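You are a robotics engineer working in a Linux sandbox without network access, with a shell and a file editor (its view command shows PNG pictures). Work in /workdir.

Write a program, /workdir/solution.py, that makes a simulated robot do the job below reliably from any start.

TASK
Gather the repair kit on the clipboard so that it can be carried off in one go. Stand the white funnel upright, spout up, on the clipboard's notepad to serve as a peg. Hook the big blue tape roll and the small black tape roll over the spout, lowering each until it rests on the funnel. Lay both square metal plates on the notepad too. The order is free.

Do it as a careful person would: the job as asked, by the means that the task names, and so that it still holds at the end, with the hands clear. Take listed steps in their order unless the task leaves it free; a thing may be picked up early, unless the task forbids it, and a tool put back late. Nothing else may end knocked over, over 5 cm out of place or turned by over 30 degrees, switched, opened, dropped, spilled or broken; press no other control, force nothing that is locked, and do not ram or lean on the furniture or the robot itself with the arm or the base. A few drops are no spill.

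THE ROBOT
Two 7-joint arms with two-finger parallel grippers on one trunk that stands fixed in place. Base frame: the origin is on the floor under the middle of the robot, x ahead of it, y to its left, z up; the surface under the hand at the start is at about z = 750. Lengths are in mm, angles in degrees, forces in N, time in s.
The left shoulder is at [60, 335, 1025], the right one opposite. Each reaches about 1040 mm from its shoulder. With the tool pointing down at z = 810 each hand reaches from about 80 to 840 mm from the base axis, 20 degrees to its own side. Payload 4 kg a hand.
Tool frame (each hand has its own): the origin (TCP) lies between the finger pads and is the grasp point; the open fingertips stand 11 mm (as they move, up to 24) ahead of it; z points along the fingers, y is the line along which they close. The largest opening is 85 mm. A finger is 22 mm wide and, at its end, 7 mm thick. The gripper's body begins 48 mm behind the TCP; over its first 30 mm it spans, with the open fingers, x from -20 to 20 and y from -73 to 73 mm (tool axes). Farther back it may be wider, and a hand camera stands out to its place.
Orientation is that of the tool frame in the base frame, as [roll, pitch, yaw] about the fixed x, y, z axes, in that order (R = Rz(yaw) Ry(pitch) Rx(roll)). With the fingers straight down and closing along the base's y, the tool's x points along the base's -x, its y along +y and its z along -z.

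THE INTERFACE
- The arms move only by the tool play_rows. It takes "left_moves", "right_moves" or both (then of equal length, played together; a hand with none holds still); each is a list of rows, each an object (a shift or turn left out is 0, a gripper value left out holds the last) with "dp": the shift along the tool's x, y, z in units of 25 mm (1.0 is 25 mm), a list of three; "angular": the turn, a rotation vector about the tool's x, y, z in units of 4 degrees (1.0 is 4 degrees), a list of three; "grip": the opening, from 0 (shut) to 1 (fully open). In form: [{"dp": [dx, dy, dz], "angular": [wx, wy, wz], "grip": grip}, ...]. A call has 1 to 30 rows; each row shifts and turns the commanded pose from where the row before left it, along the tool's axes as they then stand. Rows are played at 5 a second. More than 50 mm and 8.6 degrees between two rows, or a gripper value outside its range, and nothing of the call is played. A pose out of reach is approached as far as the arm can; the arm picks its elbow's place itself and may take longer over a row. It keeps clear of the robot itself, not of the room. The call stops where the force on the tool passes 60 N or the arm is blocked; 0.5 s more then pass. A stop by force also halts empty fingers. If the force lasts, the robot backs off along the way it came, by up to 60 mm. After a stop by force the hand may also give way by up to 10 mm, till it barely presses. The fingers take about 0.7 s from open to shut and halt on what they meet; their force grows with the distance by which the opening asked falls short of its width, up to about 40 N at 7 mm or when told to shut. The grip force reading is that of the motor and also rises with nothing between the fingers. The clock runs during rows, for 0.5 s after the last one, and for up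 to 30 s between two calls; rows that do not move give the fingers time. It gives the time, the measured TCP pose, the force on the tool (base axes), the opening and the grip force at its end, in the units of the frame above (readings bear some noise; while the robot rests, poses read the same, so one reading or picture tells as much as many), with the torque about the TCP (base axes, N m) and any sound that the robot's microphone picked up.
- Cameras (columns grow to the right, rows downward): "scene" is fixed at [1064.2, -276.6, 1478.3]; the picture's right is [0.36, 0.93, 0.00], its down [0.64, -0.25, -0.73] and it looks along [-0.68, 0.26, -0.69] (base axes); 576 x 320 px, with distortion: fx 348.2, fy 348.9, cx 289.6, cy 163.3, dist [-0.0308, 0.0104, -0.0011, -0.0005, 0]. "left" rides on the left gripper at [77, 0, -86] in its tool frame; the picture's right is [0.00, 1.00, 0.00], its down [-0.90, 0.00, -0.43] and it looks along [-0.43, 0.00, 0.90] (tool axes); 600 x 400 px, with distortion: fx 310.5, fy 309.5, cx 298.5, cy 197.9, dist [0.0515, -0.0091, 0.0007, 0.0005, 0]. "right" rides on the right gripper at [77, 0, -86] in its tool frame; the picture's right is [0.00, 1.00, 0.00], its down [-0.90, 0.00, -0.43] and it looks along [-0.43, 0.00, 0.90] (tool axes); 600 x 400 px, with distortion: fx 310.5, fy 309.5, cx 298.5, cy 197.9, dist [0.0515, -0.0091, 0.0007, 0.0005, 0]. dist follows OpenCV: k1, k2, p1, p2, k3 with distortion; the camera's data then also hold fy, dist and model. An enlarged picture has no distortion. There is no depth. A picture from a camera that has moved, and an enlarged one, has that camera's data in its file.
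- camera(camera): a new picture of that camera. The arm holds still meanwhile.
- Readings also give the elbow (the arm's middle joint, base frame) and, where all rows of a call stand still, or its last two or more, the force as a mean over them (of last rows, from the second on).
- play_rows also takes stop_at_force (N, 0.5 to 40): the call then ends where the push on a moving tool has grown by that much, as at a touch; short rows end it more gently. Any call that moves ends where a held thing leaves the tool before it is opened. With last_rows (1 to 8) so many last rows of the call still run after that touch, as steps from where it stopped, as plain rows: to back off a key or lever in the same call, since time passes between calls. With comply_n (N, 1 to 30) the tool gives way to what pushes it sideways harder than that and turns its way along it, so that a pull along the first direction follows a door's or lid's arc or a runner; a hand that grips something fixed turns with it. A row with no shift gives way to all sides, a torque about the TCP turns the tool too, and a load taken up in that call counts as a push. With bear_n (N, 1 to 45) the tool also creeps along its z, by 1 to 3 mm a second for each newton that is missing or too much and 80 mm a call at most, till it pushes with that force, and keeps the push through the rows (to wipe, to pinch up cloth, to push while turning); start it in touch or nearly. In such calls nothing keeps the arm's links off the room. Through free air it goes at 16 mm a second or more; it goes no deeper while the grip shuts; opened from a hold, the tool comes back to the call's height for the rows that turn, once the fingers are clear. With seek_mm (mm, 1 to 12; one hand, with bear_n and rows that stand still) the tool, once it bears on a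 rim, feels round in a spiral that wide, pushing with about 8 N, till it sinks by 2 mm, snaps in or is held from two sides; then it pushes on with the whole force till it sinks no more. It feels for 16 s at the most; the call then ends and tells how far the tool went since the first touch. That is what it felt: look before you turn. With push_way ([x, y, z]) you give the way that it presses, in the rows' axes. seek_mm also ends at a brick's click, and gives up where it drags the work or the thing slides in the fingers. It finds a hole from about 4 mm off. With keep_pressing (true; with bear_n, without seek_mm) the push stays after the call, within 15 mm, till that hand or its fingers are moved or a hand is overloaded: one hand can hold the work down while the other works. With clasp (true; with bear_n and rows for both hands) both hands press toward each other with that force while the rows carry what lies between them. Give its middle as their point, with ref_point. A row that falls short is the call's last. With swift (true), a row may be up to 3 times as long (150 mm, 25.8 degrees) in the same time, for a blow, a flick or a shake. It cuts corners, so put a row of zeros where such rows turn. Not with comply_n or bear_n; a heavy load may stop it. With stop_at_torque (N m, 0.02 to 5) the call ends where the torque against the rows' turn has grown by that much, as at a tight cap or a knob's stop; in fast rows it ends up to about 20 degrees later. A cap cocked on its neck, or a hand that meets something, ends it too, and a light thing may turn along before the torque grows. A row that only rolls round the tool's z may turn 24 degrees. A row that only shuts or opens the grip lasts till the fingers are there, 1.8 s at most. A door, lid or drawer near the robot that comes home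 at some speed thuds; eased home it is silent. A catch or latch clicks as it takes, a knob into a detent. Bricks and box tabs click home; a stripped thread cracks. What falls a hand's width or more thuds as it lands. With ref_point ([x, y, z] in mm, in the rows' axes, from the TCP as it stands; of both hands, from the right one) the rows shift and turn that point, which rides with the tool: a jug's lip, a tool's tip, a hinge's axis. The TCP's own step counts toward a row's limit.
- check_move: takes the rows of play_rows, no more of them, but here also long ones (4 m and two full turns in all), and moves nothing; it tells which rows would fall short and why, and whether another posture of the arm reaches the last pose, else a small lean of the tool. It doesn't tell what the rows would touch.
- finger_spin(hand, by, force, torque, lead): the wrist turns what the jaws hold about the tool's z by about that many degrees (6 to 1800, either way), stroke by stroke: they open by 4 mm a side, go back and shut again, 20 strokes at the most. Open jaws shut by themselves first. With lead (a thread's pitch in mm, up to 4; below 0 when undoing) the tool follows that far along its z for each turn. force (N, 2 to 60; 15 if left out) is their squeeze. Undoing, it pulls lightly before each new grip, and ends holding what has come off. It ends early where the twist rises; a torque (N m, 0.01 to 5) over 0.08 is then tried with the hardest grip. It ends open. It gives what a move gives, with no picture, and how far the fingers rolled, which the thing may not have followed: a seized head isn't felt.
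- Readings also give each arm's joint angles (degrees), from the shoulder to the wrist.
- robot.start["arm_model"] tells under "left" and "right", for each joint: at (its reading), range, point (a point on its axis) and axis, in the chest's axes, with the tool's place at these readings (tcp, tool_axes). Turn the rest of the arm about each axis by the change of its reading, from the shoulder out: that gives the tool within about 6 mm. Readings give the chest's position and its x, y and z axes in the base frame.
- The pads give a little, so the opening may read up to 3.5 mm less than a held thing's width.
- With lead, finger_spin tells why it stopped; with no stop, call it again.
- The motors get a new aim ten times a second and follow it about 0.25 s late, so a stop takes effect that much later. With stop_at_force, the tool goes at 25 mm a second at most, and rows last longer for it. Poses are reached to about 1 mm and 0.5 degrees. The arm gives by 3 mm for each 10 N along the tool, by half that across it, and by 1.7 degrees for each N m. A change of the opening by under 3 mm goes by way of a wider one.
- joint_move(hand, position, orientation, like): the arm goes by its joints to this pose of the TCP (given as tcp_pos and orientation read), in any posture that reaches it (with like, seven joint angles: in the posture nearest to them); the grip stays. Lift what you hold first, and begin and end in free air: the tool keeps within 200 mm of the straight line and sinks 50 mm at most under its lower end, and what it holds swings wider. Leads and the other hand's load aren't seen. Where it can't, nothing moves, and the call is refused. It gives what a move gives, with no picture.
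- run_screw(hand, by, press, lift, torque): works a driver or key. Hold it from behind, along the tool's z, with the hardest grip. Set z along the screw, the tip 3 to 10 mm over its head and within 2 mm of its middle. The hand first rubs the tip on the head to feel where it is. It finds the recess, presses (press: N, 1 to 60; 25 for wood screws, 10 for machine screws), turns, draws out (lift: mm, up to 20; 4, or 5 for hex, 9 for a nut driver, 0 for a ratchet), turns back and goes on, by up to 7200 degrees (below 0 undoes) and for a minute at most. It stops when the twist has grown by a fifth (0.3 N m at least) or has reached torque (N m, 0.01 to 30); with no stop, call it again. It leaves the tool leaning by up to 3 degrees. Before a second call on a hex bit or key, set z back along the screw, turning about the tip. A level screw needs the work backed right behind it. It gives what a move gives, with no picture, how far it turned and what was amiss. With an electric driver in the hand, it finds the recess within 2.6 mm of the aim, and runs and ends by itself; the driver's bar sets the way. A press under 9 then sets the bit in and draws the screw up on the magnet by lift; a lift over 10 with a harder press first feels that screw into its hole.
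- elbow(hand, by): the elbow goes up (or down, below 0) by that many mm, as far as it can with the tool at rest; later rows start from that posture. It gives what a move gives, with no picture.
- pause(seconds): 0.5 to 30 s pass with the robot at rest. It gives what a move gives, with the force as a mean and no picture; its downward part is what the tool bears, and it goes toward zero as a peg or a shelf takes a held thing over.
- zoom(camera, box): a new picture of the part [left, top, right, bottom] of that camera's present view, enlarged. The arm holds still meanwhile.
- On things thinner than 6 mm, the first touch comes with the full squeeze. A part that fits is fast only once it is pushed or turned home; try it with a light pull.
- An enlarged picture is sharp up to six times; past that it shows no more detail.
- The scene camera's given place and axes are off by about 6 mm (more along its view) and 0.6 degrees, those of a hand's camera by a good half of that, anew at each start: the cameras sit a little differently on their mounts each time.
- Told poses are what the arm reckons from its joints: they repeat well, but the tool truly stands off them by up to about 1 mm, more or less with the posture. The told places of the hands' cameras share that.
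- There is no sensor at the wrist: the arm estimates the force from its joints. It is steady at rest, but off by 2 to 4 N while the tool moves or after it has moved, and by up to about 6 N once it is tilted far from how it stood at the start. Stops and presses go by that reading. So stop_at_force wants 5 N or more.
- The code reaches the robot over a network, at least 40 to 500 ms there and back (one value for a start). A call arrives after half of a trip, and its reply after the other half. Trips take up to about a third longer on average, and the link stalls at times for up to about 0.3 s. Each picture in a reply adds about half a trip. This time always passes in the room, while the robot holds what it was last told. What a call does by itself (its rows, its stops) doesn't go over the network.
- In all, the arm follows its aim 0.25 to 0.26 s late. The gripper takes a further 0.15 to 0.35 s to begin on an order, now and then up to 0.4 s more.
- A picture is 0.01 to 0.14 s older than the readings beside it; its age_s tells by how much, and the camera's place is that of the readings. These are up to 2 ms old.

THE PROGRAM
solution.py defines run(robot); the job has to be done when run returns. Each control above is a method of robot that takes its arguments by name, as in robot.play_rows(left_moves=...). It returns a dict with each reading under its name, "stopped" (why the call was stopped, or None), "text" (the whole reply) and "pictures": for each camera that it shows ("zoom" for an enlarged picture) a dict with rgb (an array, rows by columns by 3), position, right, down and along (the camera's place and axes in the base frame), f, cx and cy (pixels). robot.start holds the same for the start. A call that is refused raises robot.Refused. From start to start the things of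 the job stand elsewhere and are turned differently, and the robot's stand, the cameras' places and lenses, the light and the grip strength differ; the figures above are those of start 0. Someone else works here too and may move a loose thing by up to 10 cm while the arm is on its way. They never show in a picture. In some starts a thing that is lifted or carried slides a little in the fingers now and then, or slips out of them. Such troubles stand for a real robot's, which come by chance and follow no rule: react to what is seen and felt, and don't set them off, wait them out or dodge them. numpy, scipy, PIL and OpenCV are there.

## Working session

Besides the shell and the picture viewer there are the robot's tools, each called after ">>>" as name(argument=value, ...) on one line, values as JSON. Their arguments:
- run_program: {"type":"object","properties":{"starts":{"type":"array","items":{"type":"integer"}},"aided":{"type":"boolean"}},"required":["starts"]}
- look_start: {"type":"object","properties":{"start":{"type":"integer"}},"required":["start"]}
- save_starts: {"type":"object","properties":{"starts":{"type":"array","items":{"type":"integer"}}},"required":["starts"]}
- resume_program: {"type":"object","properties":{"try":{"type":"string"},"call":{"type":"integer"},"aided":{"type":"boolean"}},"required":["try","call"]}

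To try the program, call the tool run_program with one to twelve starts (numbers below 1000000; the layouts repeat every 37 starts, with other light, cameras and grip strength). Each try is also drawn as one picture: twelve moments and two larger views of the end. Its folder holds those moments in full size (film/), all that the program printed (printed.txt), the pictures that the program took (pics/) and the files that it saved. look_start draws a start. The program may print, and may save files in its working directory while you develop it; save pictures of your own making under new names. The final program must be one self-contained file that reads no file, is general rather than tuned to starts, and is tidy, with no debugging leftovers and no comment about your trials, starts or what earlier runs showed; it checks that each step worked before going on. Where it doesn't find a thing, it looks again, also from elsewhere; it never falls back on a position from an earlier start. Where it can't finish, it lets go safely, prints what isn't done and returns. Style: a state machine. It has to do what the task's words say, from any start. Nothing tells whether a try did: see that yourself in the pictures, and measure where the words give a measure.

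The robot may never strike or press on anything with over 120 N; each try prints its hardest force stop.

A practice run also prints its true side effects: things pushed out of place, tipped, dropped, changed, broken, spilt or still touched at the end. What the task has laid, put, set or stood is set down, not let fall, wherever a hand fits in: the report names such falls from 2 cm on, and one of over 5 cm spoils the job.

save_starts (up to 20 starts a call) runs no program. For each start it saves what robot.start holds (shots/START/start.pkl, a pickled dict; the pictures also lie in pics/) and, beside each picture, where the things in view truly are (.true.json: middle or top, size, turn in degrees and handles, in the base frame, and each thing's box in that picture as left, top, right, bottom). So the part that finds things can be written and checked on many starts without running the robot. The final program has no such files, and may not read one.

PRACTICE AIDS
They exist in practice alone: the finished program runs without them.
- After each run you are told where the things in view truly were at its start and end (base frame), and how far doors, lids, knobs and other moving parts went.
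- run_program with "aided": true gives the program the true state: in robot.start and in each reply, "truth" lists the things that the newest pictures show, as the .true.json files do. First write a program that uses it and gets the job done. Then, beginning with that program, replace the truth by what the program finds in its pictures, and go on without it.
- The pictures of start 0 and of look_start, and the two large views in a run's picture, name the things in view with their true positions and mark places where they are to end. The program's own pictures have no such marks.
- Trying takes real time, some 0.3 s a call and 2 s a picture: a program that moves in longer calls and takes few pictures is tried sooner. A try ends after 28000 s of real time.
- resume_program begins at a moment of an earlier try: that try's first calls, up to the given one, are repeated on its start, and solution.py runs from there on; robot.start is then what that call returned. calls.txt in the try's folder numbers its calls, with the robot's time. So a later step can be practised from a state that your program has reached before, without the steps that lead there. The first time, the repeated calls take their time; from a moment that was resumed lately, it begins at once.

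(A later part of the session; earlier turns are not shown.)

View /workdir/pics/m0.png

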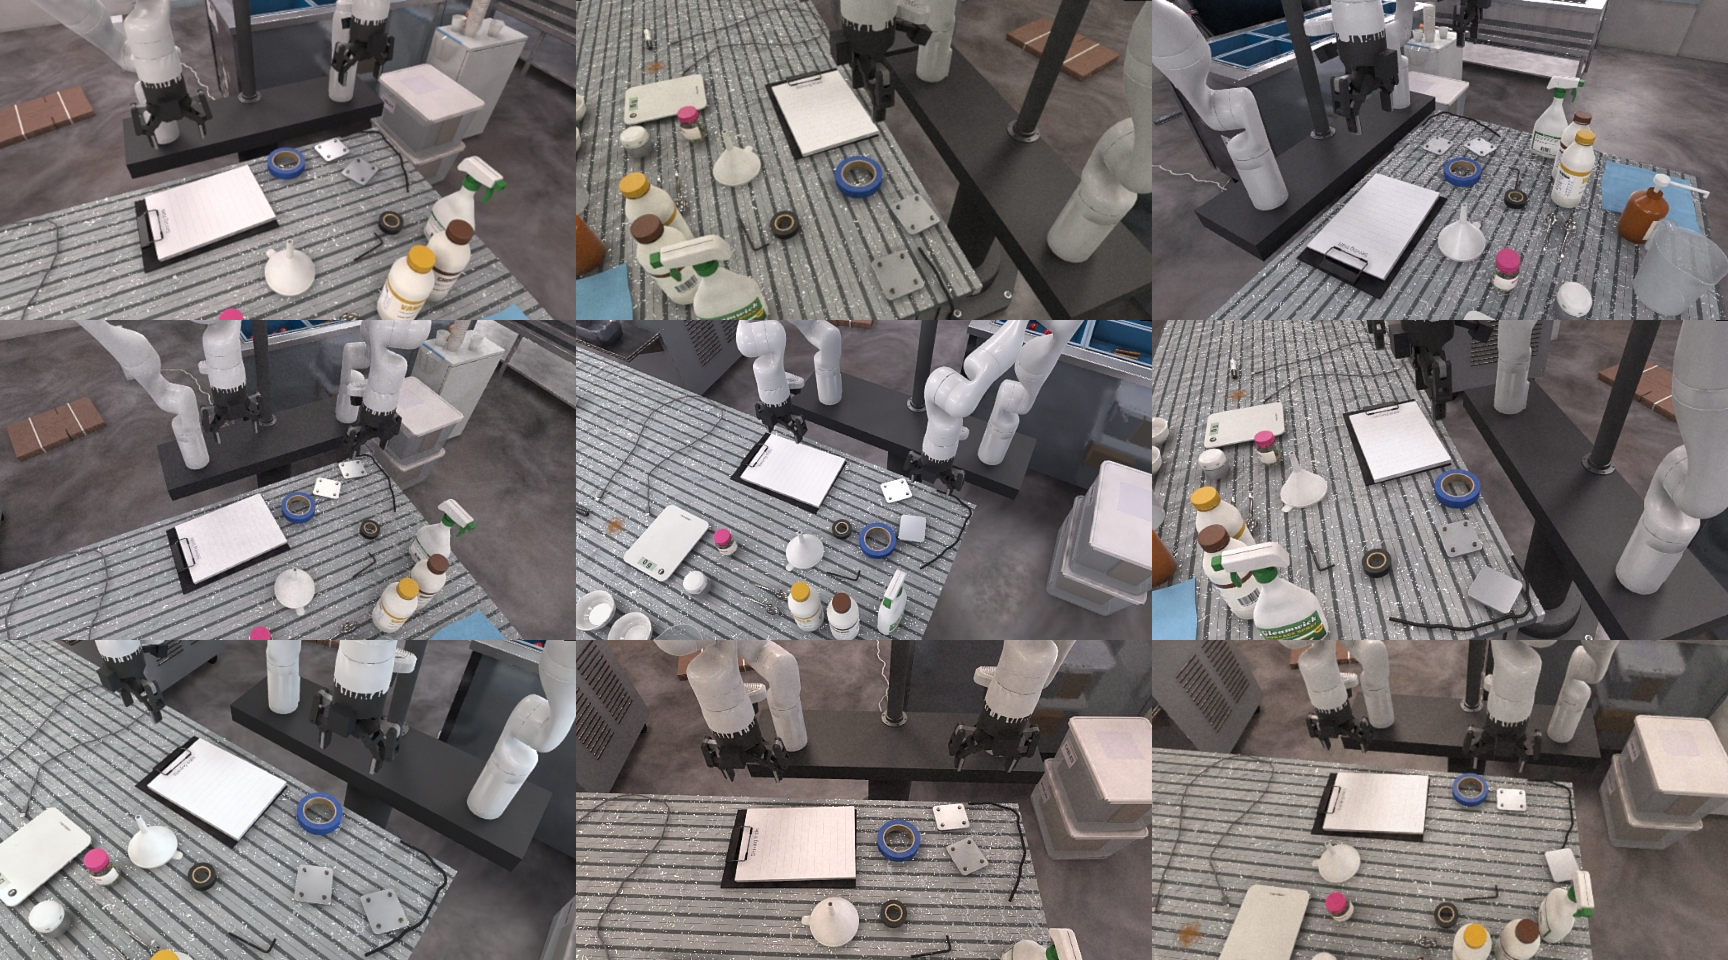

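>>> save_starts(starts=[20,21,22,23,24,25,26,27,28,29,30,31,32,33,34,35,36,37,38,39])

```text
shots/20: start.pkl, pics/000_scene.true.json, pics/000_right.true.json, pics/000_left.true.json
shots/21: start.pkl, pics/000_scene.true.json, pics/000_right.true.json, pics/000_left.true.json
shots/22: start.pkl, pics/000_scene.true.json, pics/000_right.true.json, pics/000_left.true.json
shots/23: start.pkl, pics/000_scene.true.json, pics/000_right.true.json, pics/000_left.true.json
shots/24: start.pkl, pics/000_scene.true.json, pics/000_right.true.json, pics/000_left.true.json
shots/25: start.pkl, pics/000_scene.true.json, pics/000_right.true.json, pics/000_left.true.json
shots/26: start.pkl, pics/000_scene.true.json, pics/000_right.true.json, pics/000_left.true.json
shots/27: start.pkl, pics/000_scene.true.json, pics/000_right.true.json, pics/000_left.true.json
shots/28: start.pkl, pics/000_scene.true.json, pics/000_right.true.json, pics/000_left.true.json
shots/29: start.pkl, pics/000_scene.true.json, pics/000_right.true.json, pics/000_left.true.json
shots/30: start.pkl, pics/000_scene.true.json, pics/000_right.true.json, pics/000_left.true.json
shots/31: start.pkl, pics/000_scene.true.json, pics/000_right.true.json, pics/000_left.true.json
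shots/32: start.pkl, pics/000_scene.true.json, pics/000_right.true.json, pics/000_left.true.json
shots/33: start.pkl, pics/000_scene.true.json, pics/000_right.true.json, pics/000_left.true.json
shots/34: start.pkl, pics/000_scene.true.json, pics/000_right.true.json, pics/000_left.true.json
shots/35: start.pkl, pics/000_scene.true.json, pics/000_right.true.json, pics/000_left.true.json
shots/36: start.pkl, pics/000_scene.true.json, pics/000_right.true.json, pics/000_left.true.json
shots/37: start.pkl, pics/000_scene.true.json, pics/000_right.true.json, pics/000_left.true.json
shots/38: start.pkl, pics/000_scene.true.json, pics/000_right.true.json, pics/000_left.true.json
shots/39: start.pkl, pics/000_scene.true.json, pics/000_right.true.json, pics/000_left.true.json
```

```bash
cd /workdir; cat > show.py <<'E'
import json,pickle,sys,numpy as np
for s in range(20,40):
    T={}
    for c in ['scene','left','right']:
        for t in json.load(open(f'shots/{s}/pics/000_{c}.true.json'))['things']:
            T[(t['name'],tuple(t['centre']))]=t
    d=pickle.load(open(f'shots/{s}/start.pkl','rb'))
    o=[]
    for k,t in sorted(T.items()):
        if k[0] in('funnel','notepad','masking tape','insulating tape','adapter plate'):
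            o.append(f"{k[0][:4]} {[int(x) for x in t['centre']]} y{t.get('yaw'):.0f} t{t.get('tilt')}")
    print(s,' | '.join(o))
E
python3 show.py
python3 -c "
import pickle,numpy as np,cv2
ims=[pickle.load(open(f'shots/{s}/start.pkl','rb'))['pictures']['left']['rgb'] for s in [4,5,8,9,13,14,15,16,17]]
M=np.vstack([np.hstack(ims[i*3:i*3+3]) for i in range(3)])
cv2.imwrite(f'pics/ml.png',M[:,:,::-1])
"
```

```text
20 adap [345, 100, 757] y98 t0 | adap [414, 203, 757] y152 t0 | funn [663, -276, 812] y93 t0 | insu [601, -96, 759] y-136 t0 | mask [386, -26, 762] y-3 t0 | note [438, -310, 760] y94 t0
21 adap [332, 56, 757] y100 t0 | adap [338, 194, 757] y12 t0 | funn [615, -220, 812] y90 t0 | insu [665, -90, 759] y-144 t0 | mask [507, 14, 762] y-16 t0 | note [388, -310, 760] y94 t0
22 adap [280, 64, 757] y169 t0 | adap [498, 72, 757] y-126 t0 | funn [615, -220, 812] y90 t0 | insu [537, -98, 759] y-179 t0 | mask [380, -70, 762] y90 t0 | note [388, -310, 760] y94 t0
23 adap [345, 200, 757] y98 t0 | adap [506, 235, 757] y-15 t0 | funn [674, -97, 812] y-111 t0 | insu [583, 66, 759] y52 t0 | mask [447, 46, 762] y-122 t0 | note [438, -210, 760] y94 t0
24 adap [381, 151, 757] y12 t0 | adap [382, 279, 757] y51 t0 | funn [719, -75, 812] y69 t0 | insu [624, 65, 759] y98 t0 | mask [521, 187, 762] y-5 t0 | note [438, -210, 760] y94 t0
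25 adap [401, 107, 757] y108 t0 | adap [423, 243, 757] y-173 t0 | funn [669, -269, 812] y-102 t0 | insu [590, 20, 759] y-121 t0 | mask [393, -26, 762] y-179 t0 | note [438, -260, 760] y94 t0
26 adap [360, 285, 757] y7 t0 | adap [426, 118, 757] y-20 t0 | funn [708, -148, 812] y179 t0 | insu [587, 157, 759] y1 t0 | mask [476, -29, 762] y-6 t0 | note [438, -260, 760] y94 t0
27 adap [377, 85, 757] y96 t0 | adap [409, 214, 757] y81 t0 | funn [708, -155, 812] y-155 t0 | insu [572, 13, 759] y162 t0 | mask [409, -67, 762] y-3 t0 | note [438, -310, 760] y94 t0
28 adap [438, 127, 757] y-61 t0 | adap [517, 118, 776] y-74 t12 | funn [770, -167, 812] y-93 t0 | insu [714, -47, 759] y3 t0 | mask [596, 97, 762] y33 t0 | note [488, -260, 760] y94 t0
29 adap [345, 200, 757] y98 t0 | adap [540, 263, 757] y-25 t0 | funn [680, -98, 812] y169 t0 | insu [754, 22, 759] y15 t0 | mask [429, 55, 762] y28 t0 | note [438, -210, 760] y94 t0
30 adap [344, 93, 757] y31 t0 | adap [488, 177, 757] y-176 t0 | funn [624, -205, 812] y-21 t0 | insu [525, 39, 759] y-105 t0 | mask [399, -49, 762] y95 t0 | note [388, -310, 760] y94 t0
31 adap [331, 165, 760] y-94 t4 | adap [456, 142, 757] y-102 t0 | funn [685, -120, 812] y-119 t0 | insu [605, 156, 759] y-174 t0 | mask [512, -19, 762] y-76 t0 | note [438, -260, 760] y94 t0
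32 adap [422, 58, 757] y72 t0 | adap [529, 194, 757] y156 t0 | funn [756, -130, 812] y-16 t0 | insu [662, 91, 759] y-141 t0 | mask [480, -70, 762] y90 t0 | note [488, -310, 760] y94 t0
33 adap [491, -28, 757] y-143 t0 | adap [501, 107, 757] y22 t0 | funn [693, -217, 812] y-9 t0 | insu [746, -81, 759] y-137 t0 | mask [348, -66, 762] y-164 t0 | note [438, -310, 760] y94 t0
34 adap [340, 25, 757] y180 t0 | adap [344, 184, 757] y-12 t0 | funn [715, -96, 812] y70 t0 | insu [613, 48, 759] y100 t0 | mask [530, 173, 762] y156 t0 | note [438, -210, 760] y94 t0
35 adap [484, 184, 757] y-141 t0 | adap [615, 271, 757] y176 t0 | funn [757, -20, 812] y102 t0 | insu [631, 75, 759] y-162 t0 | mask [509, 43, 762] y5 t0 | note [488, -210, 760] y94 t0
36 adap [355, 5, 757] y47 t0 | adap [423, 299, 761] y-34 t175 | funn [670, -191, 812] y91 t0 | insu [605, 149, 759] y162 t0 | mask [569, 13, 762] y69 t0 | note [438, -260, 760] y94 t0
37 adap [345, 150, 757] y98 t0 | adap [461, 185, 757] y119 t0 | funn [676, -129, 812] y-159 t0 | insu [656, 162, 759] y179 t0 | mask [356, -9, 762] y138 t0 | note [438, -260, 760] y94 t0
38 adap [345, 150, 757] y98 t0 | adap [440, 270, 757] y-88 t0 | funn [691, -136, 812] y-123 t0 | insu [623, 81, 759] y-109 t0 | mask [427, 10, 762] y150 t0 | note [438, -260, 760] y94 t0
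39 adap [363, 112, 757] y-95 t0 | adap [493, 173, 757] y-22 t0 | funn [606, -212, 812] y80 t0 | insu [677, -24, 759] y-136 t0 | mask [499, 13, 762] y-74 t0 | note [388, -260, 760] y94 t0
```

View /workdir/pics/ml.png

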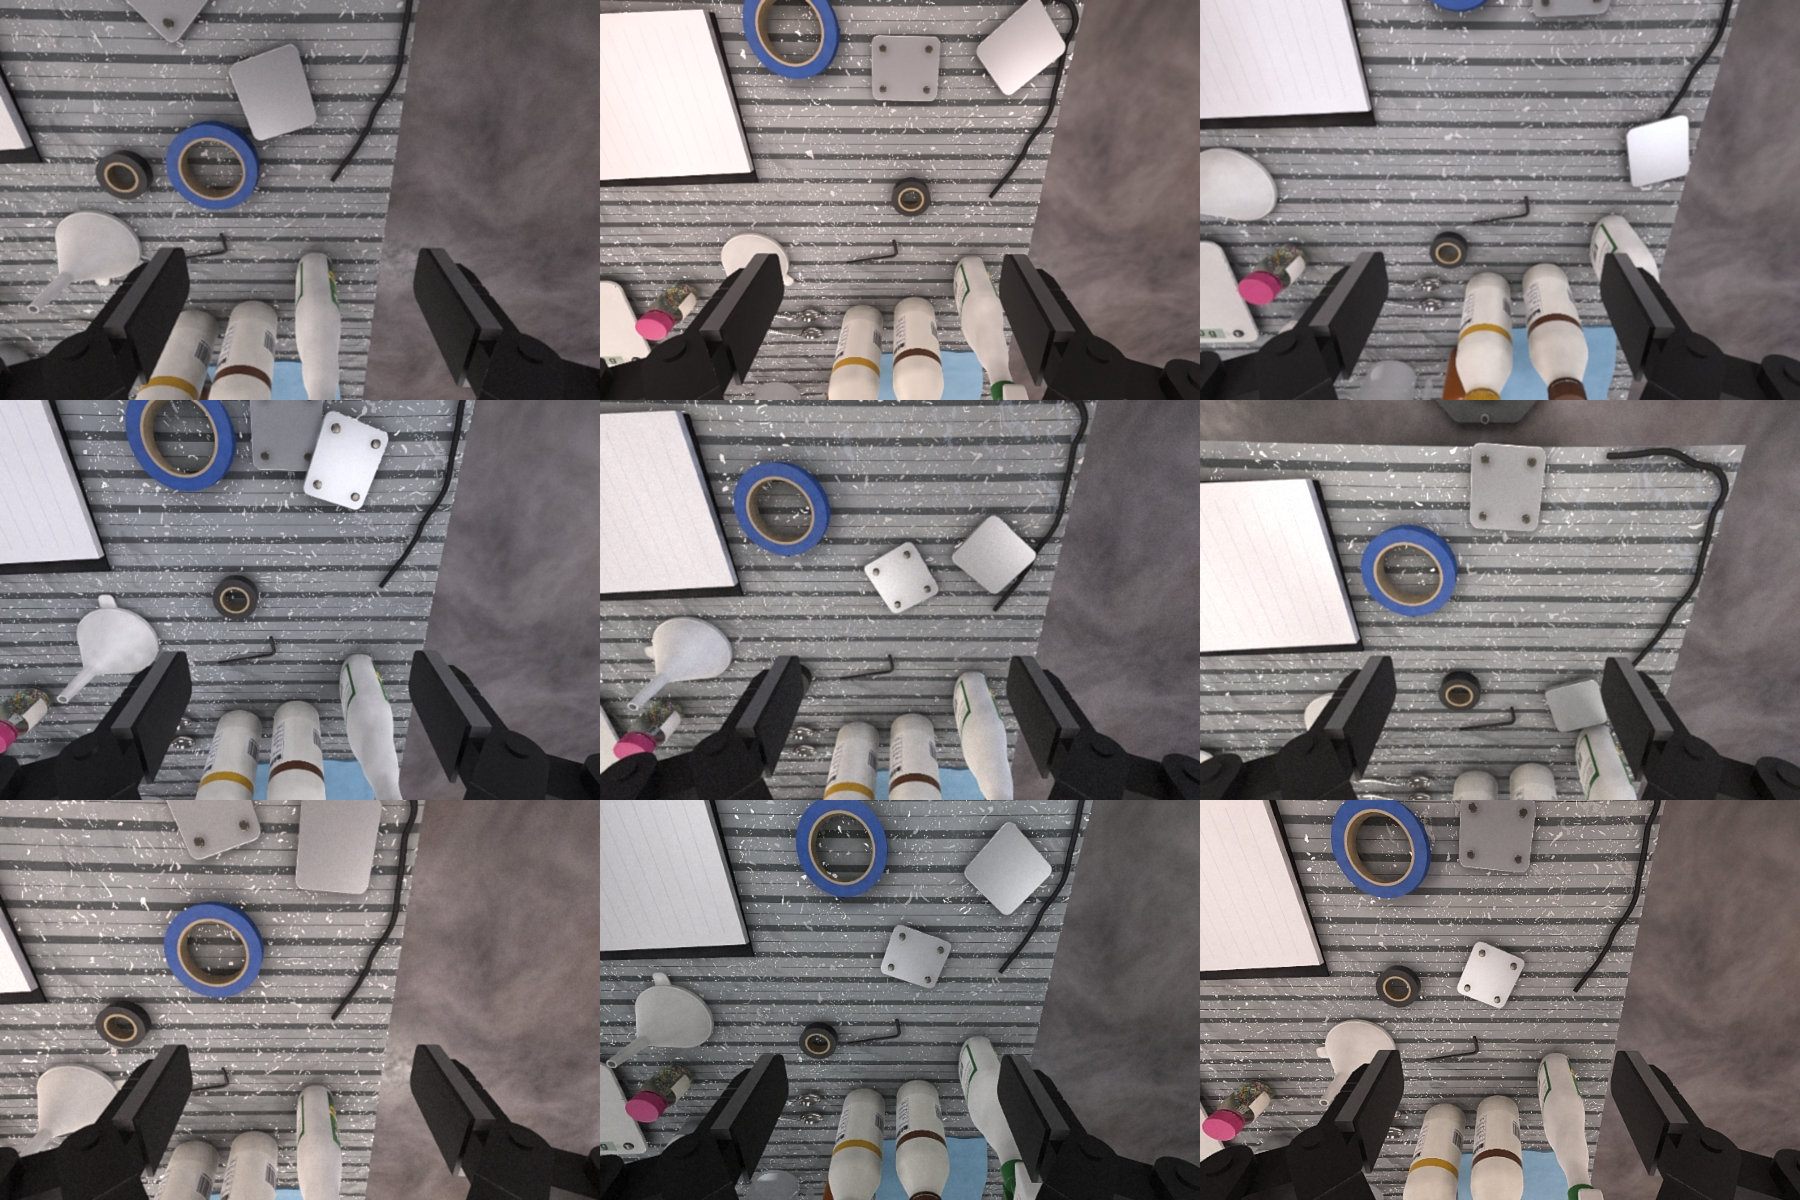

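```bash
cd /workdir; mkdir -p dev; cat > dev/base.py <<'E'
import numpy as np, cv2, pickle, time
from scipy.spatial.transform import Rotation as Rot
def pose(r,h):
    return np.array(r[h+'_tcp_pos'],float), Rot.from_euler('xyz',r[h+'_orientation'],degrees=True).as_matrix()
def down(yaw=0,lean=0,side=0):
    return Rot.from_euler('z',yaw,degrees=True).as_matrix()@np.diag([-1.,1,-1])@Rot.from_euler('y',lean,degrees=True).as_matrix()@Rot.from_euler('x',side,degrees=True).as_matrix()
class B:
    def __init__(s,robot): s.robot=robot; s.r=robot.start; s.log=[]
    def rows(s,h,p,R,step=45,ang=8):
        p0,R0=pose(s.r,h); p=np.array(p,float)
        rv=Rot.from_matrix(R0.T@R).as_rotvec()
        n=max(1,int(np.ceil(np.linalg.norm(p-p0)/step)),int(np.ceil(np.degrees(np.linalg.norm(rv))/ang)))
        out=[]
        for i in range(n):
            Ri=R0@Rot.from_rotvec(rv*i/n).as_matrix()
            out.append({'dp':(Ri.T@(p-p0)/n/25).tolist(),'angular':(np.degrees(rv)/n/4).tolist()})
        return out
    def go(s,h,p,R=None,step=45,**k):
        if R is None: R=pose(s.r,h)[1]
        rows=s.rows(h,p,R,step)
        for i in range(0,len(rows),30):
            t=time.time()
            s.r=s.robot.play_rows(**{h+'_moves':rows[i:i+30]},**k)
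            if s.r['stopped']: break
        p1,R1=pose(s.r,h)
        print('go',h,np.round(p,1),'err',np.round(p1-p,1),np.round(np.degrees(Rot.from_matrix(R.T@R1).as_rotvec()),2),s.r['stopped'],s.r[h+'_contact_force'],s.r[h+'_finger_gap'],s.r[h+'_joint angles'],s.r['time_s'])
        return s.r
    def grip(s,h,g):
        s.r=s.robot.play_rows(**{h+'_moves':[{'grip':g}]})
        print('grip',g,s.r[h+'_finger_gap'],s.r[h+'_grip_force'],s.r[h+'_contact_force'],s.r[h+'_tcp_pos'],s.r['stopped'],s.r['time_s'])
    def cam(s,c,tag=''):
        r=s.robot.camera(camera=c); s.log.append((tag,c,r,{k:v for k,v in s.r.items() if k!='pictures'})); return r['pictures'][c]
    def zoom(s,c,box,tag=''):
        r=s.robot.zoom(camera=c,box=[int(b) for b in box]); s.log.append((tag,'zoom',r,{k:v for k,v in s.r.items() if k!='pictures'})); return r['pictures']['zoom']
    def save(s): pickle.dump(s.log,open('log.pkl','wb'))
def proj(pic,P):
    d=np.asarray(P,float)-pic['position']; z=d@pic['along']; x=d@pic['right']/z; y=d@pic['down']/z
    k=pic.get('dist')
    if k is not None:
        r2=x*x+y*y; g=1+k[0]*r2+k[1]*r2*r2
        x,y=x*g+2*k[2]*x*y+k[3]*(r2+2*x*x), y*g+k[2]*(r2+2*y*y)+2*k[3]*x*y
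    return np.stack([pic['f']*x+pic['cx'],pic.get('fy',pic['f'])*y+pic['cy']],-1)
E
cat dev/base.py > solution.py; cat >> solution.py <<'E'
def run(robot):
    b=B(robot)
    print([a for a in dir(robot) if not a.startswith('_')])
    sc=robot.start['pictures']['scene']
    def zs(P,w):
        u=proj(sc,P); l=np.clip(u[0]-w,0,576-2*w); t=np.clip(u[1]-w*.75,0,320-1.5*w); return b.zoom('scene',[l,t,l+2*w,t+1.5*w])
    z=zs([685,-126,800],48); print({k:(v.shape if k=='rgb' else v) for k,v in z.items()}); print(b.log[-1][2]['text']); print(b.log[-1][2].keys())
    zs([463,-283,1100],80)
    r=b.go('right',[520,-126,900],down(0,-30)); print(r['text']); print(r.keys(), r['pictures'].keys())
    p=b.cam('right'); print(b.log[-1][2]['text'])
    r=b.go('right',[560,-126,810],down(0,-55))
    p=b.cam('right')
    u=proj(p,[685,-126,810]); z=b.zoom('right',[u[0]-120,max(0,u[1]-120),u[0]+120,min(400,u[1]+120)]); print(z['rgb'].shape)
    z=b.zoom('right',[0,0,600,400]); print({k:(v.shape if k=='rgb' else v) for k,v in z.items()})
    b.go('right',[463,-283,1028],down())
    b.go('left',[461,185,860],down(29)); b.cam('left')
    b.go('left',[461,185,790],down(29)); b.cam('left')
    b.go('left',[400,150,810],down(29,-45)); p=b.cam('left')
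    u=proj(p,[461,185,755]); b.zoom('left',[u[0]-120,max(0,u[1]-80),u[0]+120,min(400,u[1]+80)])
    b.go('left',[590,162,820],down(0,-30)); p=b.cam('left')
    u=proj(p,[656,162,760]); b.zoom('left',[u[0]-90,max(0,u[1]-60),u[0]+90,min(400,u[1]+60)])
    b.go('left',[434,152,1058],down())
    b.save()
E
```

```text
(no output)
```

>>> run_program(starts=[0], aided=true)

```text
start 0: the program ran to its end; ended at 21 s after 20 calls; force stops 0; side effects: none; picture: runs/003_start0/film.png
truly, at the start (base frame, mm): funnel middle [676.0, -129.0, 812.0], turned -159.0 degrees; notepad middle [438.0, -260.0, 760.0], turned 94.0 degrees; masking tape middle [356.0, -9.0, 762.0], turned 138.0 degrees; insulating tape middle [656.0, 162.0, 759.0], turned 179.0 degrees; adapter plate middle [345.0, 150.0, 757.0], turned 98.0 degrees; adapter plate middle [461.0, 185.0, 757.0], turned 119.0 degrees; clipboard middle [447.0, -275.0, 756.0], turned 92.0 degrees; clipboard clip middle [451.0, -394.0, 769.0], turned to -0.4 degrees (shut 0.0, open 45.0); black air line middle [405.0, 302.0, 753.0]; lid middle [780.0, -280.0, 829.0], turned 90.0 degrees; spray bottle trigger middle [787.0, 250.0, 975.0], turned to -0.0 degrees (shut 0.0, open 20.0); spray bottle middle [750.0, 250.0, 885.0], turned -180.0 degrees; sprinkle jar middle [780.0, -280.0, 791.0], turned 90.0 degrees; lid middle [830.0, 150.0, 958.0], turned 90.0 degrees; hex key middle [690.0, 70.0, 752.0], turned 100.0 degrees; lid middle [850.0, 50.0, 958.0], turned 90.0 degrees
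truly, at the end (base frame, mm): funnel middle [676.0, -129.0, 812.0], turned -159.0 degrees; notepad middle [438.0, -260.0, 760.0], turned 94.0 degrees; masking tape middle [356.0, -9.0, 762.0], turned 138.0 degrees; insulating tape middle [656.0, 162.0, 759.0], turned 179.0 degrees; adapter plate middle [345.0, 150.0, 757.0], turned 98.0 degrees; adapter plate middle [461.0, 185.0, 757.0], turned 119.0 degrees; clipboard middle [447.0, -275.0, 756.0], turned 92.0 degrees; clipboard clip middle [451.0, -394.0, 769.0], turned to -0.4 degrees (shut 0.0, open 45.0); black air line middle [405.0, 302.0, 753.0]; spray bottle trigger middle [787.0, 250.0, 975.0], turned to -0.0 degrees (shut 0.0, open 20.0); lid middle [780.0, -280.0, 829.0], turned 90.0 degrees; spray bottle middle [750.0, 250.0, 885.0], turned -180.0 degrees; sprinkle jar middle [780.0, -280.0, 791.0], turned 90.0 degrees; lid middle [830.0, 150.0, 958.0], turned 90.0 degrees; hex key middle [690.0, 70.0, 752.0], turned 100.0 degrees; lid middle [850.0, 50.0, 958.0], turned 90.0 degrees
truly, parts that move: clipboard clip turns from 0 (shut) to 45 (open) degrees: -0.4 at the start, -0.4 to -0.4 on the way, -0.4 at the end; spray bottle trigger turns from 0 (shut) to 20 (open) degrees: -0 at the start, -0 to -0 on the way, -0 at the end
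me_s: 2.4
left_tcp_pos: [433.8, 152.2, 1058.5]
left_orientation: [179.9, 0.3, 179.6]
left_contact_force: [0.3, -0.4, -0.1]
left_ft_torque: [0.03, 0.07, 0.05]
left_finger_gap: 85.3
left_grip_force: 0.0
left_joint angles: [-1.4, 18.1, -36.9, 86.4, 11.2, 79.0, 144.1]
left_elbow: [187.1, 340.2, 1426.0]
right_tcp_pos: [519.8, -126.7, 900.4]
right_orientation: [-179.9, 30.1, -180.0]
right_contact_force: [-0.7, -0.5, 0.8]
right_ft_torque: [0.03, -0.29, 0.16]
right_finger_gap: 85.3
right_grip_force: 0.0
right_joint angles: [4.5, 29.4, -39.9, 116.1, 73.1, 37.5, 83.4]
right_elbow: [263.0, -321.1, 1393.1]
right joints allow a turn about the tool's z of: [360.0, -90.0]
chest position: [0.2, 0.2, 1024.7]
chest axes: [[1.0, 0.0, 0.0], [0.0, 1.0, 0.0], [0.0, 0.0, 1.0]]
dict_keys(['stopped', 'text', 'time_s', 'left_tcp_pos', 'left_orientation', 'left_contact_force', 'left_ft_torque', 'left_finger_gap', 'left_grip_force', 'left_joint angles', 'left_elbow', 'right_tcp_pos', 'right_orientation', 'right_contact_force', 'right_ft_torque', 'right_finger_gap', 'right_grip_force', 'right_joint angles', 'right_elbow', "right joints allow a turn about the tool's z of", 'chest position', 'chest axes', 'truth', 'pictures']) dict_keys([])
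taken
go right [ 560 -126  810] err [ 1.1  0.6 -0.2] [-0.14  0.1   0.12] None [-3.6, 0.6, 0.3] 85.3 [19.3, 53.4, -27.4, 129.6, 134.7, 69.0, 18.6] 4.6
(396, 600, 3)
{'position': array([ 446. , -124.8,  796.1]), 'right': array([ 1.e-04,  1.e+00, -6.e-04]), 'down': array([1.689e-01, 6.000e-04, 9.856e-01]), 'along': array([ 9.856e-01, -2.000e-04, -1.689e-01]), 'f': 312.0, 'cx': 298.9, 'cy': 196.0, 'age_s': 0.055, 'rgb': (396, 600, 3)}
go right [ 463 -283 1028] err [-1.6  0.7  0.2] [-0.1  0.2 -0.3] None [1.2, -0.6, 0.8] 85.3 [-40.2, 32.3, -75.4, 91.5, 31.4, 81.1, 142.1] 9.2
go left [461 185 860] err [ 0.   0.1 -0.5] [-0.1 -0.1  0.2] None [0.2, 0.3, -0.1] 85.3 [2.7, 31.8, -24.6, 105.5, 17.8, 46.5, 114.8] 11.2
go left [461 185 790] err [-0.4 -0.3  0.6] [-0.1  0.  -0.2] None [0.9, 0.3, -1.0] 85.3 [5.6, 39.0, -20.8, 108.9, 22.4, 36.1, 110.4] 12.6
go left [400 150 810] err [0.4 0.1 0.5] [ 0.09  0.1  -0.21] None [-0.6, 0.1, -2.2] 85.3 [94.0, 49.4, 45.2, 131.7, 55.4, 14.9, 35.5] 15.1
go left [590 162 820] err [ 0.4  0.2 -1.3] [-0.1  -0.    0.35] None [-0.2, -0.2, -1.2] 85.3 [61.6, 50.6, 58.7, 114.1, 90.9, -28.1, 54.6] 17.4
go left [ 434  152 1058] err [-0.4  1.   0.7] [ 0.4 -0.  -0.1] None [-0.4, 1.2, -0.1] 85.3 [77.3, 35.0, 90.4, 88.9, 144.6, -91.2, 12.3] 20.6
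```

```bash
cd /workdir; ls -R runs/003_start0 | head -70; cat runs/003_start0/calls.txt | cut -c1-200; head -c 1500 runs/003_start0/printed.txt
cat > dev/mont.py <<'E'
import sys,cv2,numpy as np
def mont(ims,out,cols=3,w=600,h=400):
    T=[]
    for im in ims:
        if im.ndim==2: im=cv2.cvtColor(im,cv2.COLOR_GRAY2BGR)
        s=min(w/im.shape[1],h/im.shape[0]); im=cv2.resize(im,None,fx=s,fy=s,interpolation=cv2.INTER_AREA if s<1 else cv2.INTER_LINEAR) if s!=1 else im
        c=np.zeros((h,w,3),np.uint8); c[:min(h,im.shape[0]),:min(w,im.shape[1])]=im[:h,:w]; T.append(c)
    while len(T)%cols: T.append(np.zeros((h,w,3),np.uint8))
    cv2.imwrite(out,np.vstack([np.hstack(T[i:i+cols]) for i in range(0,len(T),cols)]))
if __name__=='__main__':
    mont([cv2.imread(f) for f in sys.argv[3:]],sys.argv[1],int(sys.argv[2]))
E
python3 dev/mont.py pics/a.png 3 $(ls runs/003_start0/pics/*.png | grep -v 000_)
```

```text
runs/003_start0:
calls.txt
film
film.png
log.pkl
pics
printed.txt
solution.py

runs/003_start0/film:
00_0s.png
01_0s.png
02_5s.png
03_5s.png
04_5s.png
05_11s.png
06_11s.png
07_17s.png
08_17s.png
09_17s.png
10_21s.png
11_21s.png

runs/003_start0/pics:
000_left.json
000_left.png
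000_right.json
000_right.png
000_scene.json
000_scene.png
001_zoom.json
001_zoom.png
002_zoom.json
002_zoom.png
004_right.json
004_right.png
006_right.json
006_right.png
007_zoom.json
007_zoom.png
009_zoom.json
009_zoom.png
013_left.json
013_left.png
015_left.json
015_left.png
017_left.json
017_left.png
018_zoom.json
018_zoom.png
021_left.json
021_left.png
022_zoom.json
022_zoom.png
1 0.1 s zoom
2 0.4 s zoom
3 2.4 s play_rows
4 2.6 s camera
5 4.6 s play_rows
6 4.8 s camera
7 5.1 s zoom
8 5.4 s zoom
9 9.2 s play_rows
10 11.2 s play_rows
11 11.4 s camera
12 12.6 s play_rows
13 12.7 s camera
14 15.1 s play_rows
15 15.3 s camera
16 15.6 s zoom
17 17.4 s play_rows
18 17.6 s camera
19 17.8 s zoom
20 20.6 s play_rows
['Refused', 'start']
{'position': array([1064.2, -276.6, 1478.3]), 'right': array([0.358 , 0.9337, 0.    ]), 'down': array([ 0.6406, -0.2456, -0.7276]), 'along': array([-0.6793,  0.2605, -0.686 ]), 'f': 1536.0, 'cx': 281.7, 'cy': -267.9, 'age_s': 0.038, 'rgb': (320, 576, 3)}
4.41 times; it has an f, cx and cy of its own
dict_keys(['stopped', 'text', '4.41 times; it has an f, cx and cy of its own', 'truth', 'pictures'])
go right [ 520 -126  900] err [-0.2 -0.7  0.4] [ 0.1 -0.1  0. ] None [-0.7, -0.5, 0.8] 85.3 [4.5, 29.4, -39.9, 116.1, 73.1, 37.5, 83.4] 2.4
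time_s: 2.4
left_tcp_pos: [433.8, 152.2, 1058.5]
left_orientation: [179.9, 0.3, 179.6]
left_contact_force: [0.3, -0.4, -0.1]
left_ft_torque: [0.03, 0.07, 0.05]
left_finger_gap: 85.3
left_grip_force: 0.0
left_joint angles: [-1.4, 18.1, -36.9, 86.4, 11.2, 79.0, 144.1]
left_elbow: [187.1, 340.2, 1426.0]
right_tcp_pos: [519.8, -126.7, 900.4]
right_orientation: [-179.9, 30.1, -180.0]
right_contact_force: [-0.7, -0.5, 0.8]
right_ft_torque: [0.03, -0.29, 0.16]
right_finger_gap: 85.3
right_grip_force: 0.0
right_joint angles: [4.5, 29.4, -39.9, 116.1, 73.1, 37.5, 83.4]
right_elbow: [263.0, -321.1, 1393.1]
right joints allow a turn about the tool's z of: [360.0, -90.0]
chest position: [0.2, 0.2, 1024.7]
chest axes: [[1.0, 0.0, 0.0], [0.0, 1.0, 0.0], [0.0, 0.0, 1.0]]
dict_keys(['stopped', 'text', 'time_s', 'left_tcp_pos', 'left_orientation', 'left_contact_force', 'left_ft_torque', 'left_finger_gap', 'left_grip_force', 'left_joint angl
```

View /workdir/pics/a.png

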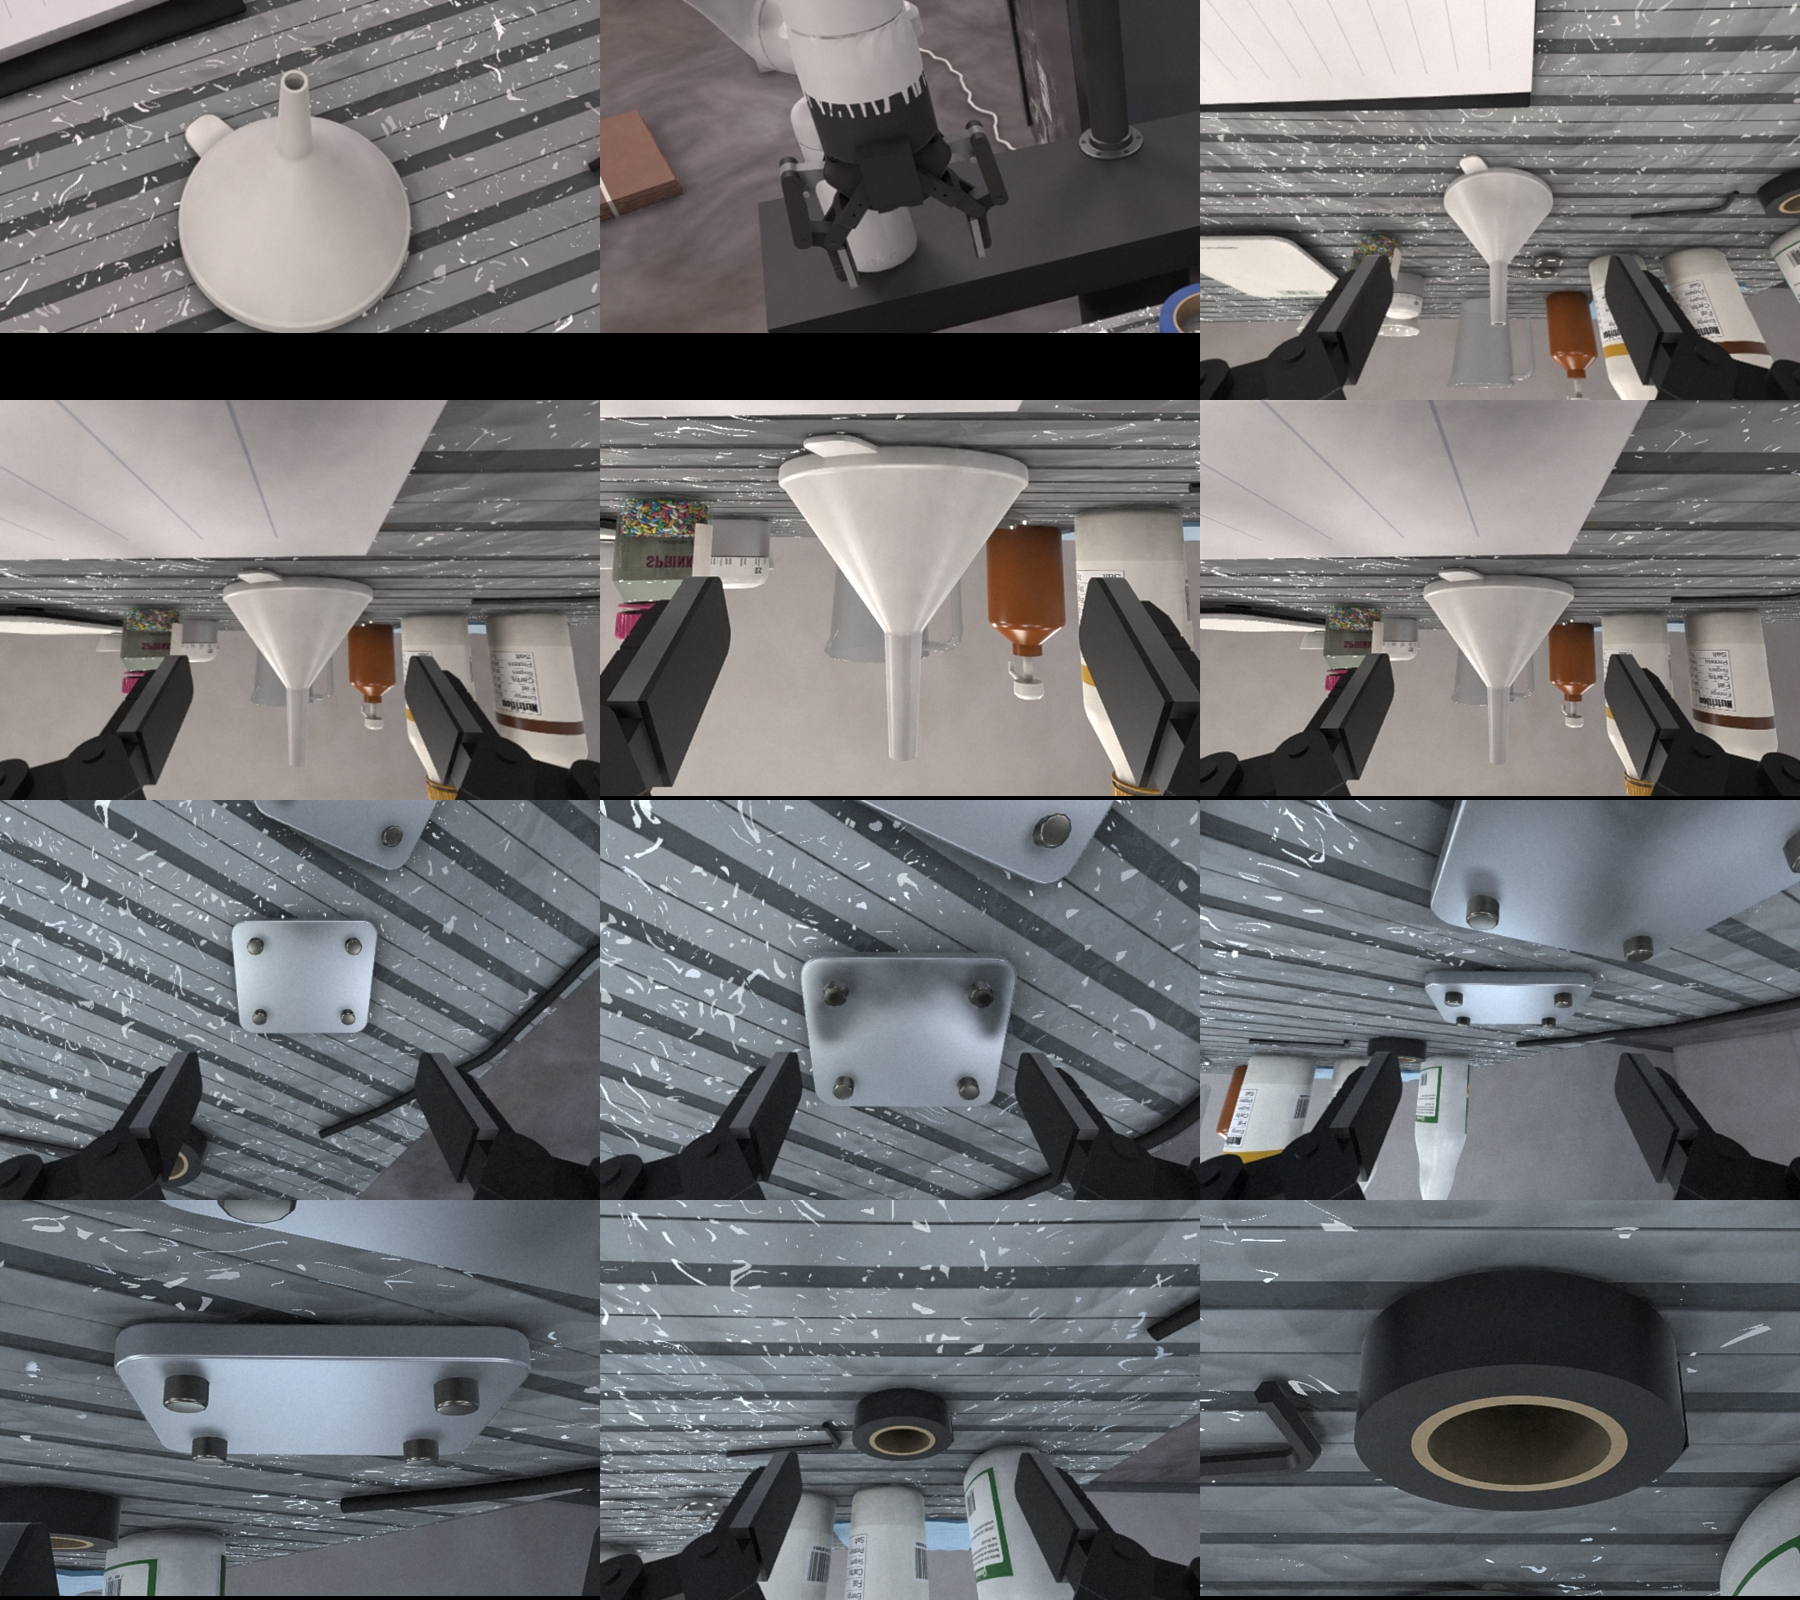

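```bash
cd /workdir; cat dev/base.py > solution.py; cat >> solution.py <<'E'
def run(robot):
    b=B(robot)
    def cm(h,p,R):
        rows=b.rows(h,p,R,150,25)
        r=robot.check_move(**{h+'_moves':rows}); print('CHECK',p,{k:v for k,v in r.items() if k not in('truth',)})
    cm('left',[531,-214,790],down(4))
    cm('left',[560,-240,790],down(4))
    cm('left',[450,200,790],down(-100))
    cm('left',[450,100,790],down(40))
    # right camera looks at the left gripper
    b.go('right',[430,-300,1050],down(0))
    b.go('left',[450,150,1000],down(90))
    b.go('right',[450,-130,1100],down(-120))
    b.go('right',[450,-130,1100],down(-270))
    b.go('right',[450,-130,1130],down(-270,-64.5))
    b.cam('right','open')
    b.grip('left',.22); b.cam('right','g18')
    b.grip('left',.73); b.cam('right','g62')
    b.grip('left',0); b.cam('left','g0'); b.grip('left',1)
    b.go('left',[450,150,1000],down(0)); b.cam('right','side')
    b.go('right',[450,-200,1100],down(-270))
    for i in range(3):
        b.r=robot.play_rows(left_moves=[{}]); print(b.r['left_tcp_pos'],b.r['left_orientation'])
    b.go('left',[560,60,800],down(0))
    for i in range(2):
        b.r=robot.play_rows(left_moves=[{}]); print(b.r['left_tcp_pos'],b.r['left_orientation'])
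    b.r=robot.pause(seconds=1); print(b.r['left_tcp_pos'],b.r['left_orientation'])
    for i in range(3): b.go('left',[560,60,800],down(0))
    b.go('left',[560,61,800],down(0))
    r=b.go('left',[560,60,750],down(0),step=2,stop_at_force=6); print(r['text'])
    b.r=robot.pause(seconds=1); print(b.r['text'])
    b.go('left',[560,60,800],down(0))
    b.grip('left',0)
    r=b.go('left',[560,60,750],down(0),step=5,stop_at_force=6); print(r['text'][:500])
    b.go('left',[560,60,800],down(0))
    b.grip('left',.5)
    r=b.go('left',[560,60,750],down(0),step=3,stop_at_force=6)
    b.go('left',[560,60,800],down(0))
    b.grip('left',.75)
    r=b.go('left',[560,60,750],down(0),step=3,stop_at_force=6)
    b.go('left',[560,60,800],down(0))
    b.grip('left',.93)
    r=b.go('left',[560,60,750],down(0),step=3,stop_at_force=6)
    b.go('left',[434,152,1058],down())
    b.save()
E
```

```text
(no output)
```

>>> run_program(starts=[0], aided=true)

```text
start 0: the program ran to its end; ended at 75 s after 46 calls; force stops 0; side effects: none; picture: runs/004_start0/film.png
truly, at the start (base frame, mm): funnel middle [676.0, -129.0, 812.0], turned -159.0 degrees; notepad middle [438.0, -260.0, 760.0], turned 94.0 degrees; masking tape middle [356.0, -9.0, 762.0], turned 138.0 degrees; insulating tape middle [656.0, 162.0, 759.0], turned 179.0 degrees; adapter plate middle [345.0, 150.0, 757.0], turned 98.0 degrees; adapter plate middle [461.0, 185.0, 757.0], turned 119.0 degrees; clipboard middle [447.0, -275.0, 756.0], turned 92.0 degrees; clipboard clip middle [451.0, -394.0, 769.0], turned to -0.4 degrees (shut 0.0, open 45.0); black air line middle [405.0, 302.0, 753.0]; lid middle [780.0, -280.0, 829.0], turned 90.0 degrees; spray bottle trigger middle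 [787.0, 250.0, 975.0], turned to -0.0 degrees (shut 0.0, open 20.0); spray bottle middle [750.0, 250.0, 885.0], turned -180.0 degrees; sprinkle jar middle [780.0, -280.0, 791.0], turned 90.0 degrees; lid middle [830.0, 150.0, 958.0], turned 90.0 degrees; hex key middle [690.0, 70.0, 752.0], turned 100.0 degrees; lid middle [850.0, 50.0, 958.0], turned 90.0 degrees
truly, at the end (base frame, mm): funnel middle [676.0, -129.0, 812.0], turned -159.0 degrees; notepad middle [438.0, -260.0, 760.0], turned 94.0 degrees; masking tape middle [356.0, -9.0, 762.0], turned 138.0 degrees; insulating tape middle [656.0, 162.0, 759.0], turned 179.0 degrees; adapter plate middle [345.0, 150.0, 757.0], turned 98.0 degrees; adapter plate middle [461.0, 185.0, 757.0], turned 119.0 degrees; black air line middle [405.0, 302.0, 753.0]; clipboard middle [447.0, -275.0, 756.0], turned 92.0 degrees; spray bottle trigger middle [787.0, 250.0, 975.0], turned to -0.0 degrees (shut 0.0, open 20.0); clipboard clip middle [451.0, -394.0, 769.0], turned to -0.4 degrees (shut 0.0, open 45.0); spray bottle middle [750.0, 250.0, 885.0], turned -180.0 degrees; lid middle [830.0, 150.0, 958.0], turned 90.0 degrees; hex key middle [690.0, 70.0, 752.0], turned 100.0 degrees; lid middle [780.0, -280.0, 829.0], turned 90.0 degrees; lid middle [850.0, 50.0, 958.0], turned 90.0 degrees
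truly, parts that move: clipboard clip turns from 0 (shut) to 45 (open) degrees: -0.4 at the start, -0.4 to -0.4 on the way, -0.4 at the end; spray bottle trigger turns from 0 (shut) to 20 (open) degrees: -0 at the start, -0 to -0 on the way, -0 at the end
] 50.5
grip 0 0.0 30.3 [0.1, -0.2, -0.2] [559.8, 60.6, 799.5] None 52.4
go left [560  60 750] err [ 0.4  0.1 24.8] [ 0.2 -0.  -0.1] stopped in row 7 (left hand): the force on the tool changed by as much as was asked; the commanded pose now lies on the row's line, as far along as the tool got [-0.5, 0.3, 1.2] 0.0 [13.6, 55.0, -27.7, 78.4, 28.1, 53.3, 131.9] 54.7
time_s: 54.7
left_tcp_pos: [560.4, 60.1, 774.8]
left_orientation: [-179.8, 0.0, -179.9]
left_contact_force: [-0.5, 0.3, 1.2]
left_ft_torque: [0.03, 0.06, -0.01]
left_finger_gap: 0.0
left_grip_force: 30.3
left_joint angles: [13.6, 55.0, -27.7, 78.4, 28.1, 53.3, 131.9]
left_elbow: [394.9, 254.9, 1269.2]
right_tcp_pos: [450.0, -200.1, 1099.8]
right_orientation: [-179.9, 0.0, -90.0]
right_contact_force: [-0.3, 0.0, 0.0]
right_ft_torque: [0.16, -0.05, 0.04]
right_finger_gap: 85.3
right_grip_force: 0.
go left [560  60 800] err [-0.4 -0.3 -0.6] [-0.2  0.1  0.2] None [-0.7, -0.2, -1.0] 0.0 [13.6, 53.0, -28.6, 77.3, 27.4, 56.6, 132.6] 55.6
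grip 0.5 42.8 0.1 [-0.9, -0.6, -0.9] [559.7, 59.6, 799.8] None 57.1
go left [560  60 750] err [-0.1 -0.6 22.9] [0.  0.  0.2] stopped in row 12 (left hand): the force on the tool changed by as much as was asked; the commanded pose now lies on the row's line, as far along as the tool got [-0.7, 0.9, 0.6] 42.5 [13.8, 55.3, -27.8, 78.2, 28.5, 53.5, 131.7] 60.2
go left [560  60 800] err [-1.1  0.4 -0.2] [-0.1 -0.   0.2] None [-0.3, 0.2, -1.2] 42.5 [13.3, 52.9, -28.8, 77.7, 27.6, 56.4, 132.4] 61.0
grip 0.75 63.7 0.1 [-0.3, 0.6, -0.5] [559.4, 60.2, 800.0] None 62.5
go left [560  60 750] err [-0.3  0.6 18.9] [-0.  -0.   0.2] stopped in row 13 (left hand): the force on the tool changed by as much as was asked; the commanded pose now lies on the row's line, as far along as the tool got [-0.2, 0.2, 1.3] 63.7 [13.6, 55.6, -27.9, 78.5, 28.9, 53.0, 131.5] 66.2
go left [560  60 800] err [ 0.1 -0.1  0. ] [ 0.  -0.1  0.3] None [-0.2, 1.1, 0.0] 63.7 [13.3, 53.0, -29.1, 77.4, 27.9, 56.5, 132.3] 67.0
grip 0.93 79.6 0.0 [-0.6, 1.0, -0.3] [559.8, 59.9, 800.1] None 68.3
go left [560  60 750] err [-0.1 -0.4 13.9] [-0.   0.  -0.3] stopped in row 15 (left hand): the force on the tool changed by as much as was asked; the commanded pose now lies on the row's line, as far along as the tool got [-0.7, 0.2, 1.5] 79.6 [13.8, 56.1, -27.8, 78.5, 29.2, 52.5, 130.7] 72.1
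go left [ 434  152 1058] err [-0.4  1.2 -0.5] [0.3 0.  0.1] None [-0.5, -0.2, -2.6] 79.6 [-4.8, 19.1, -41.5, 86.4, 12.5, 79.2, 142.6] 74.6
```

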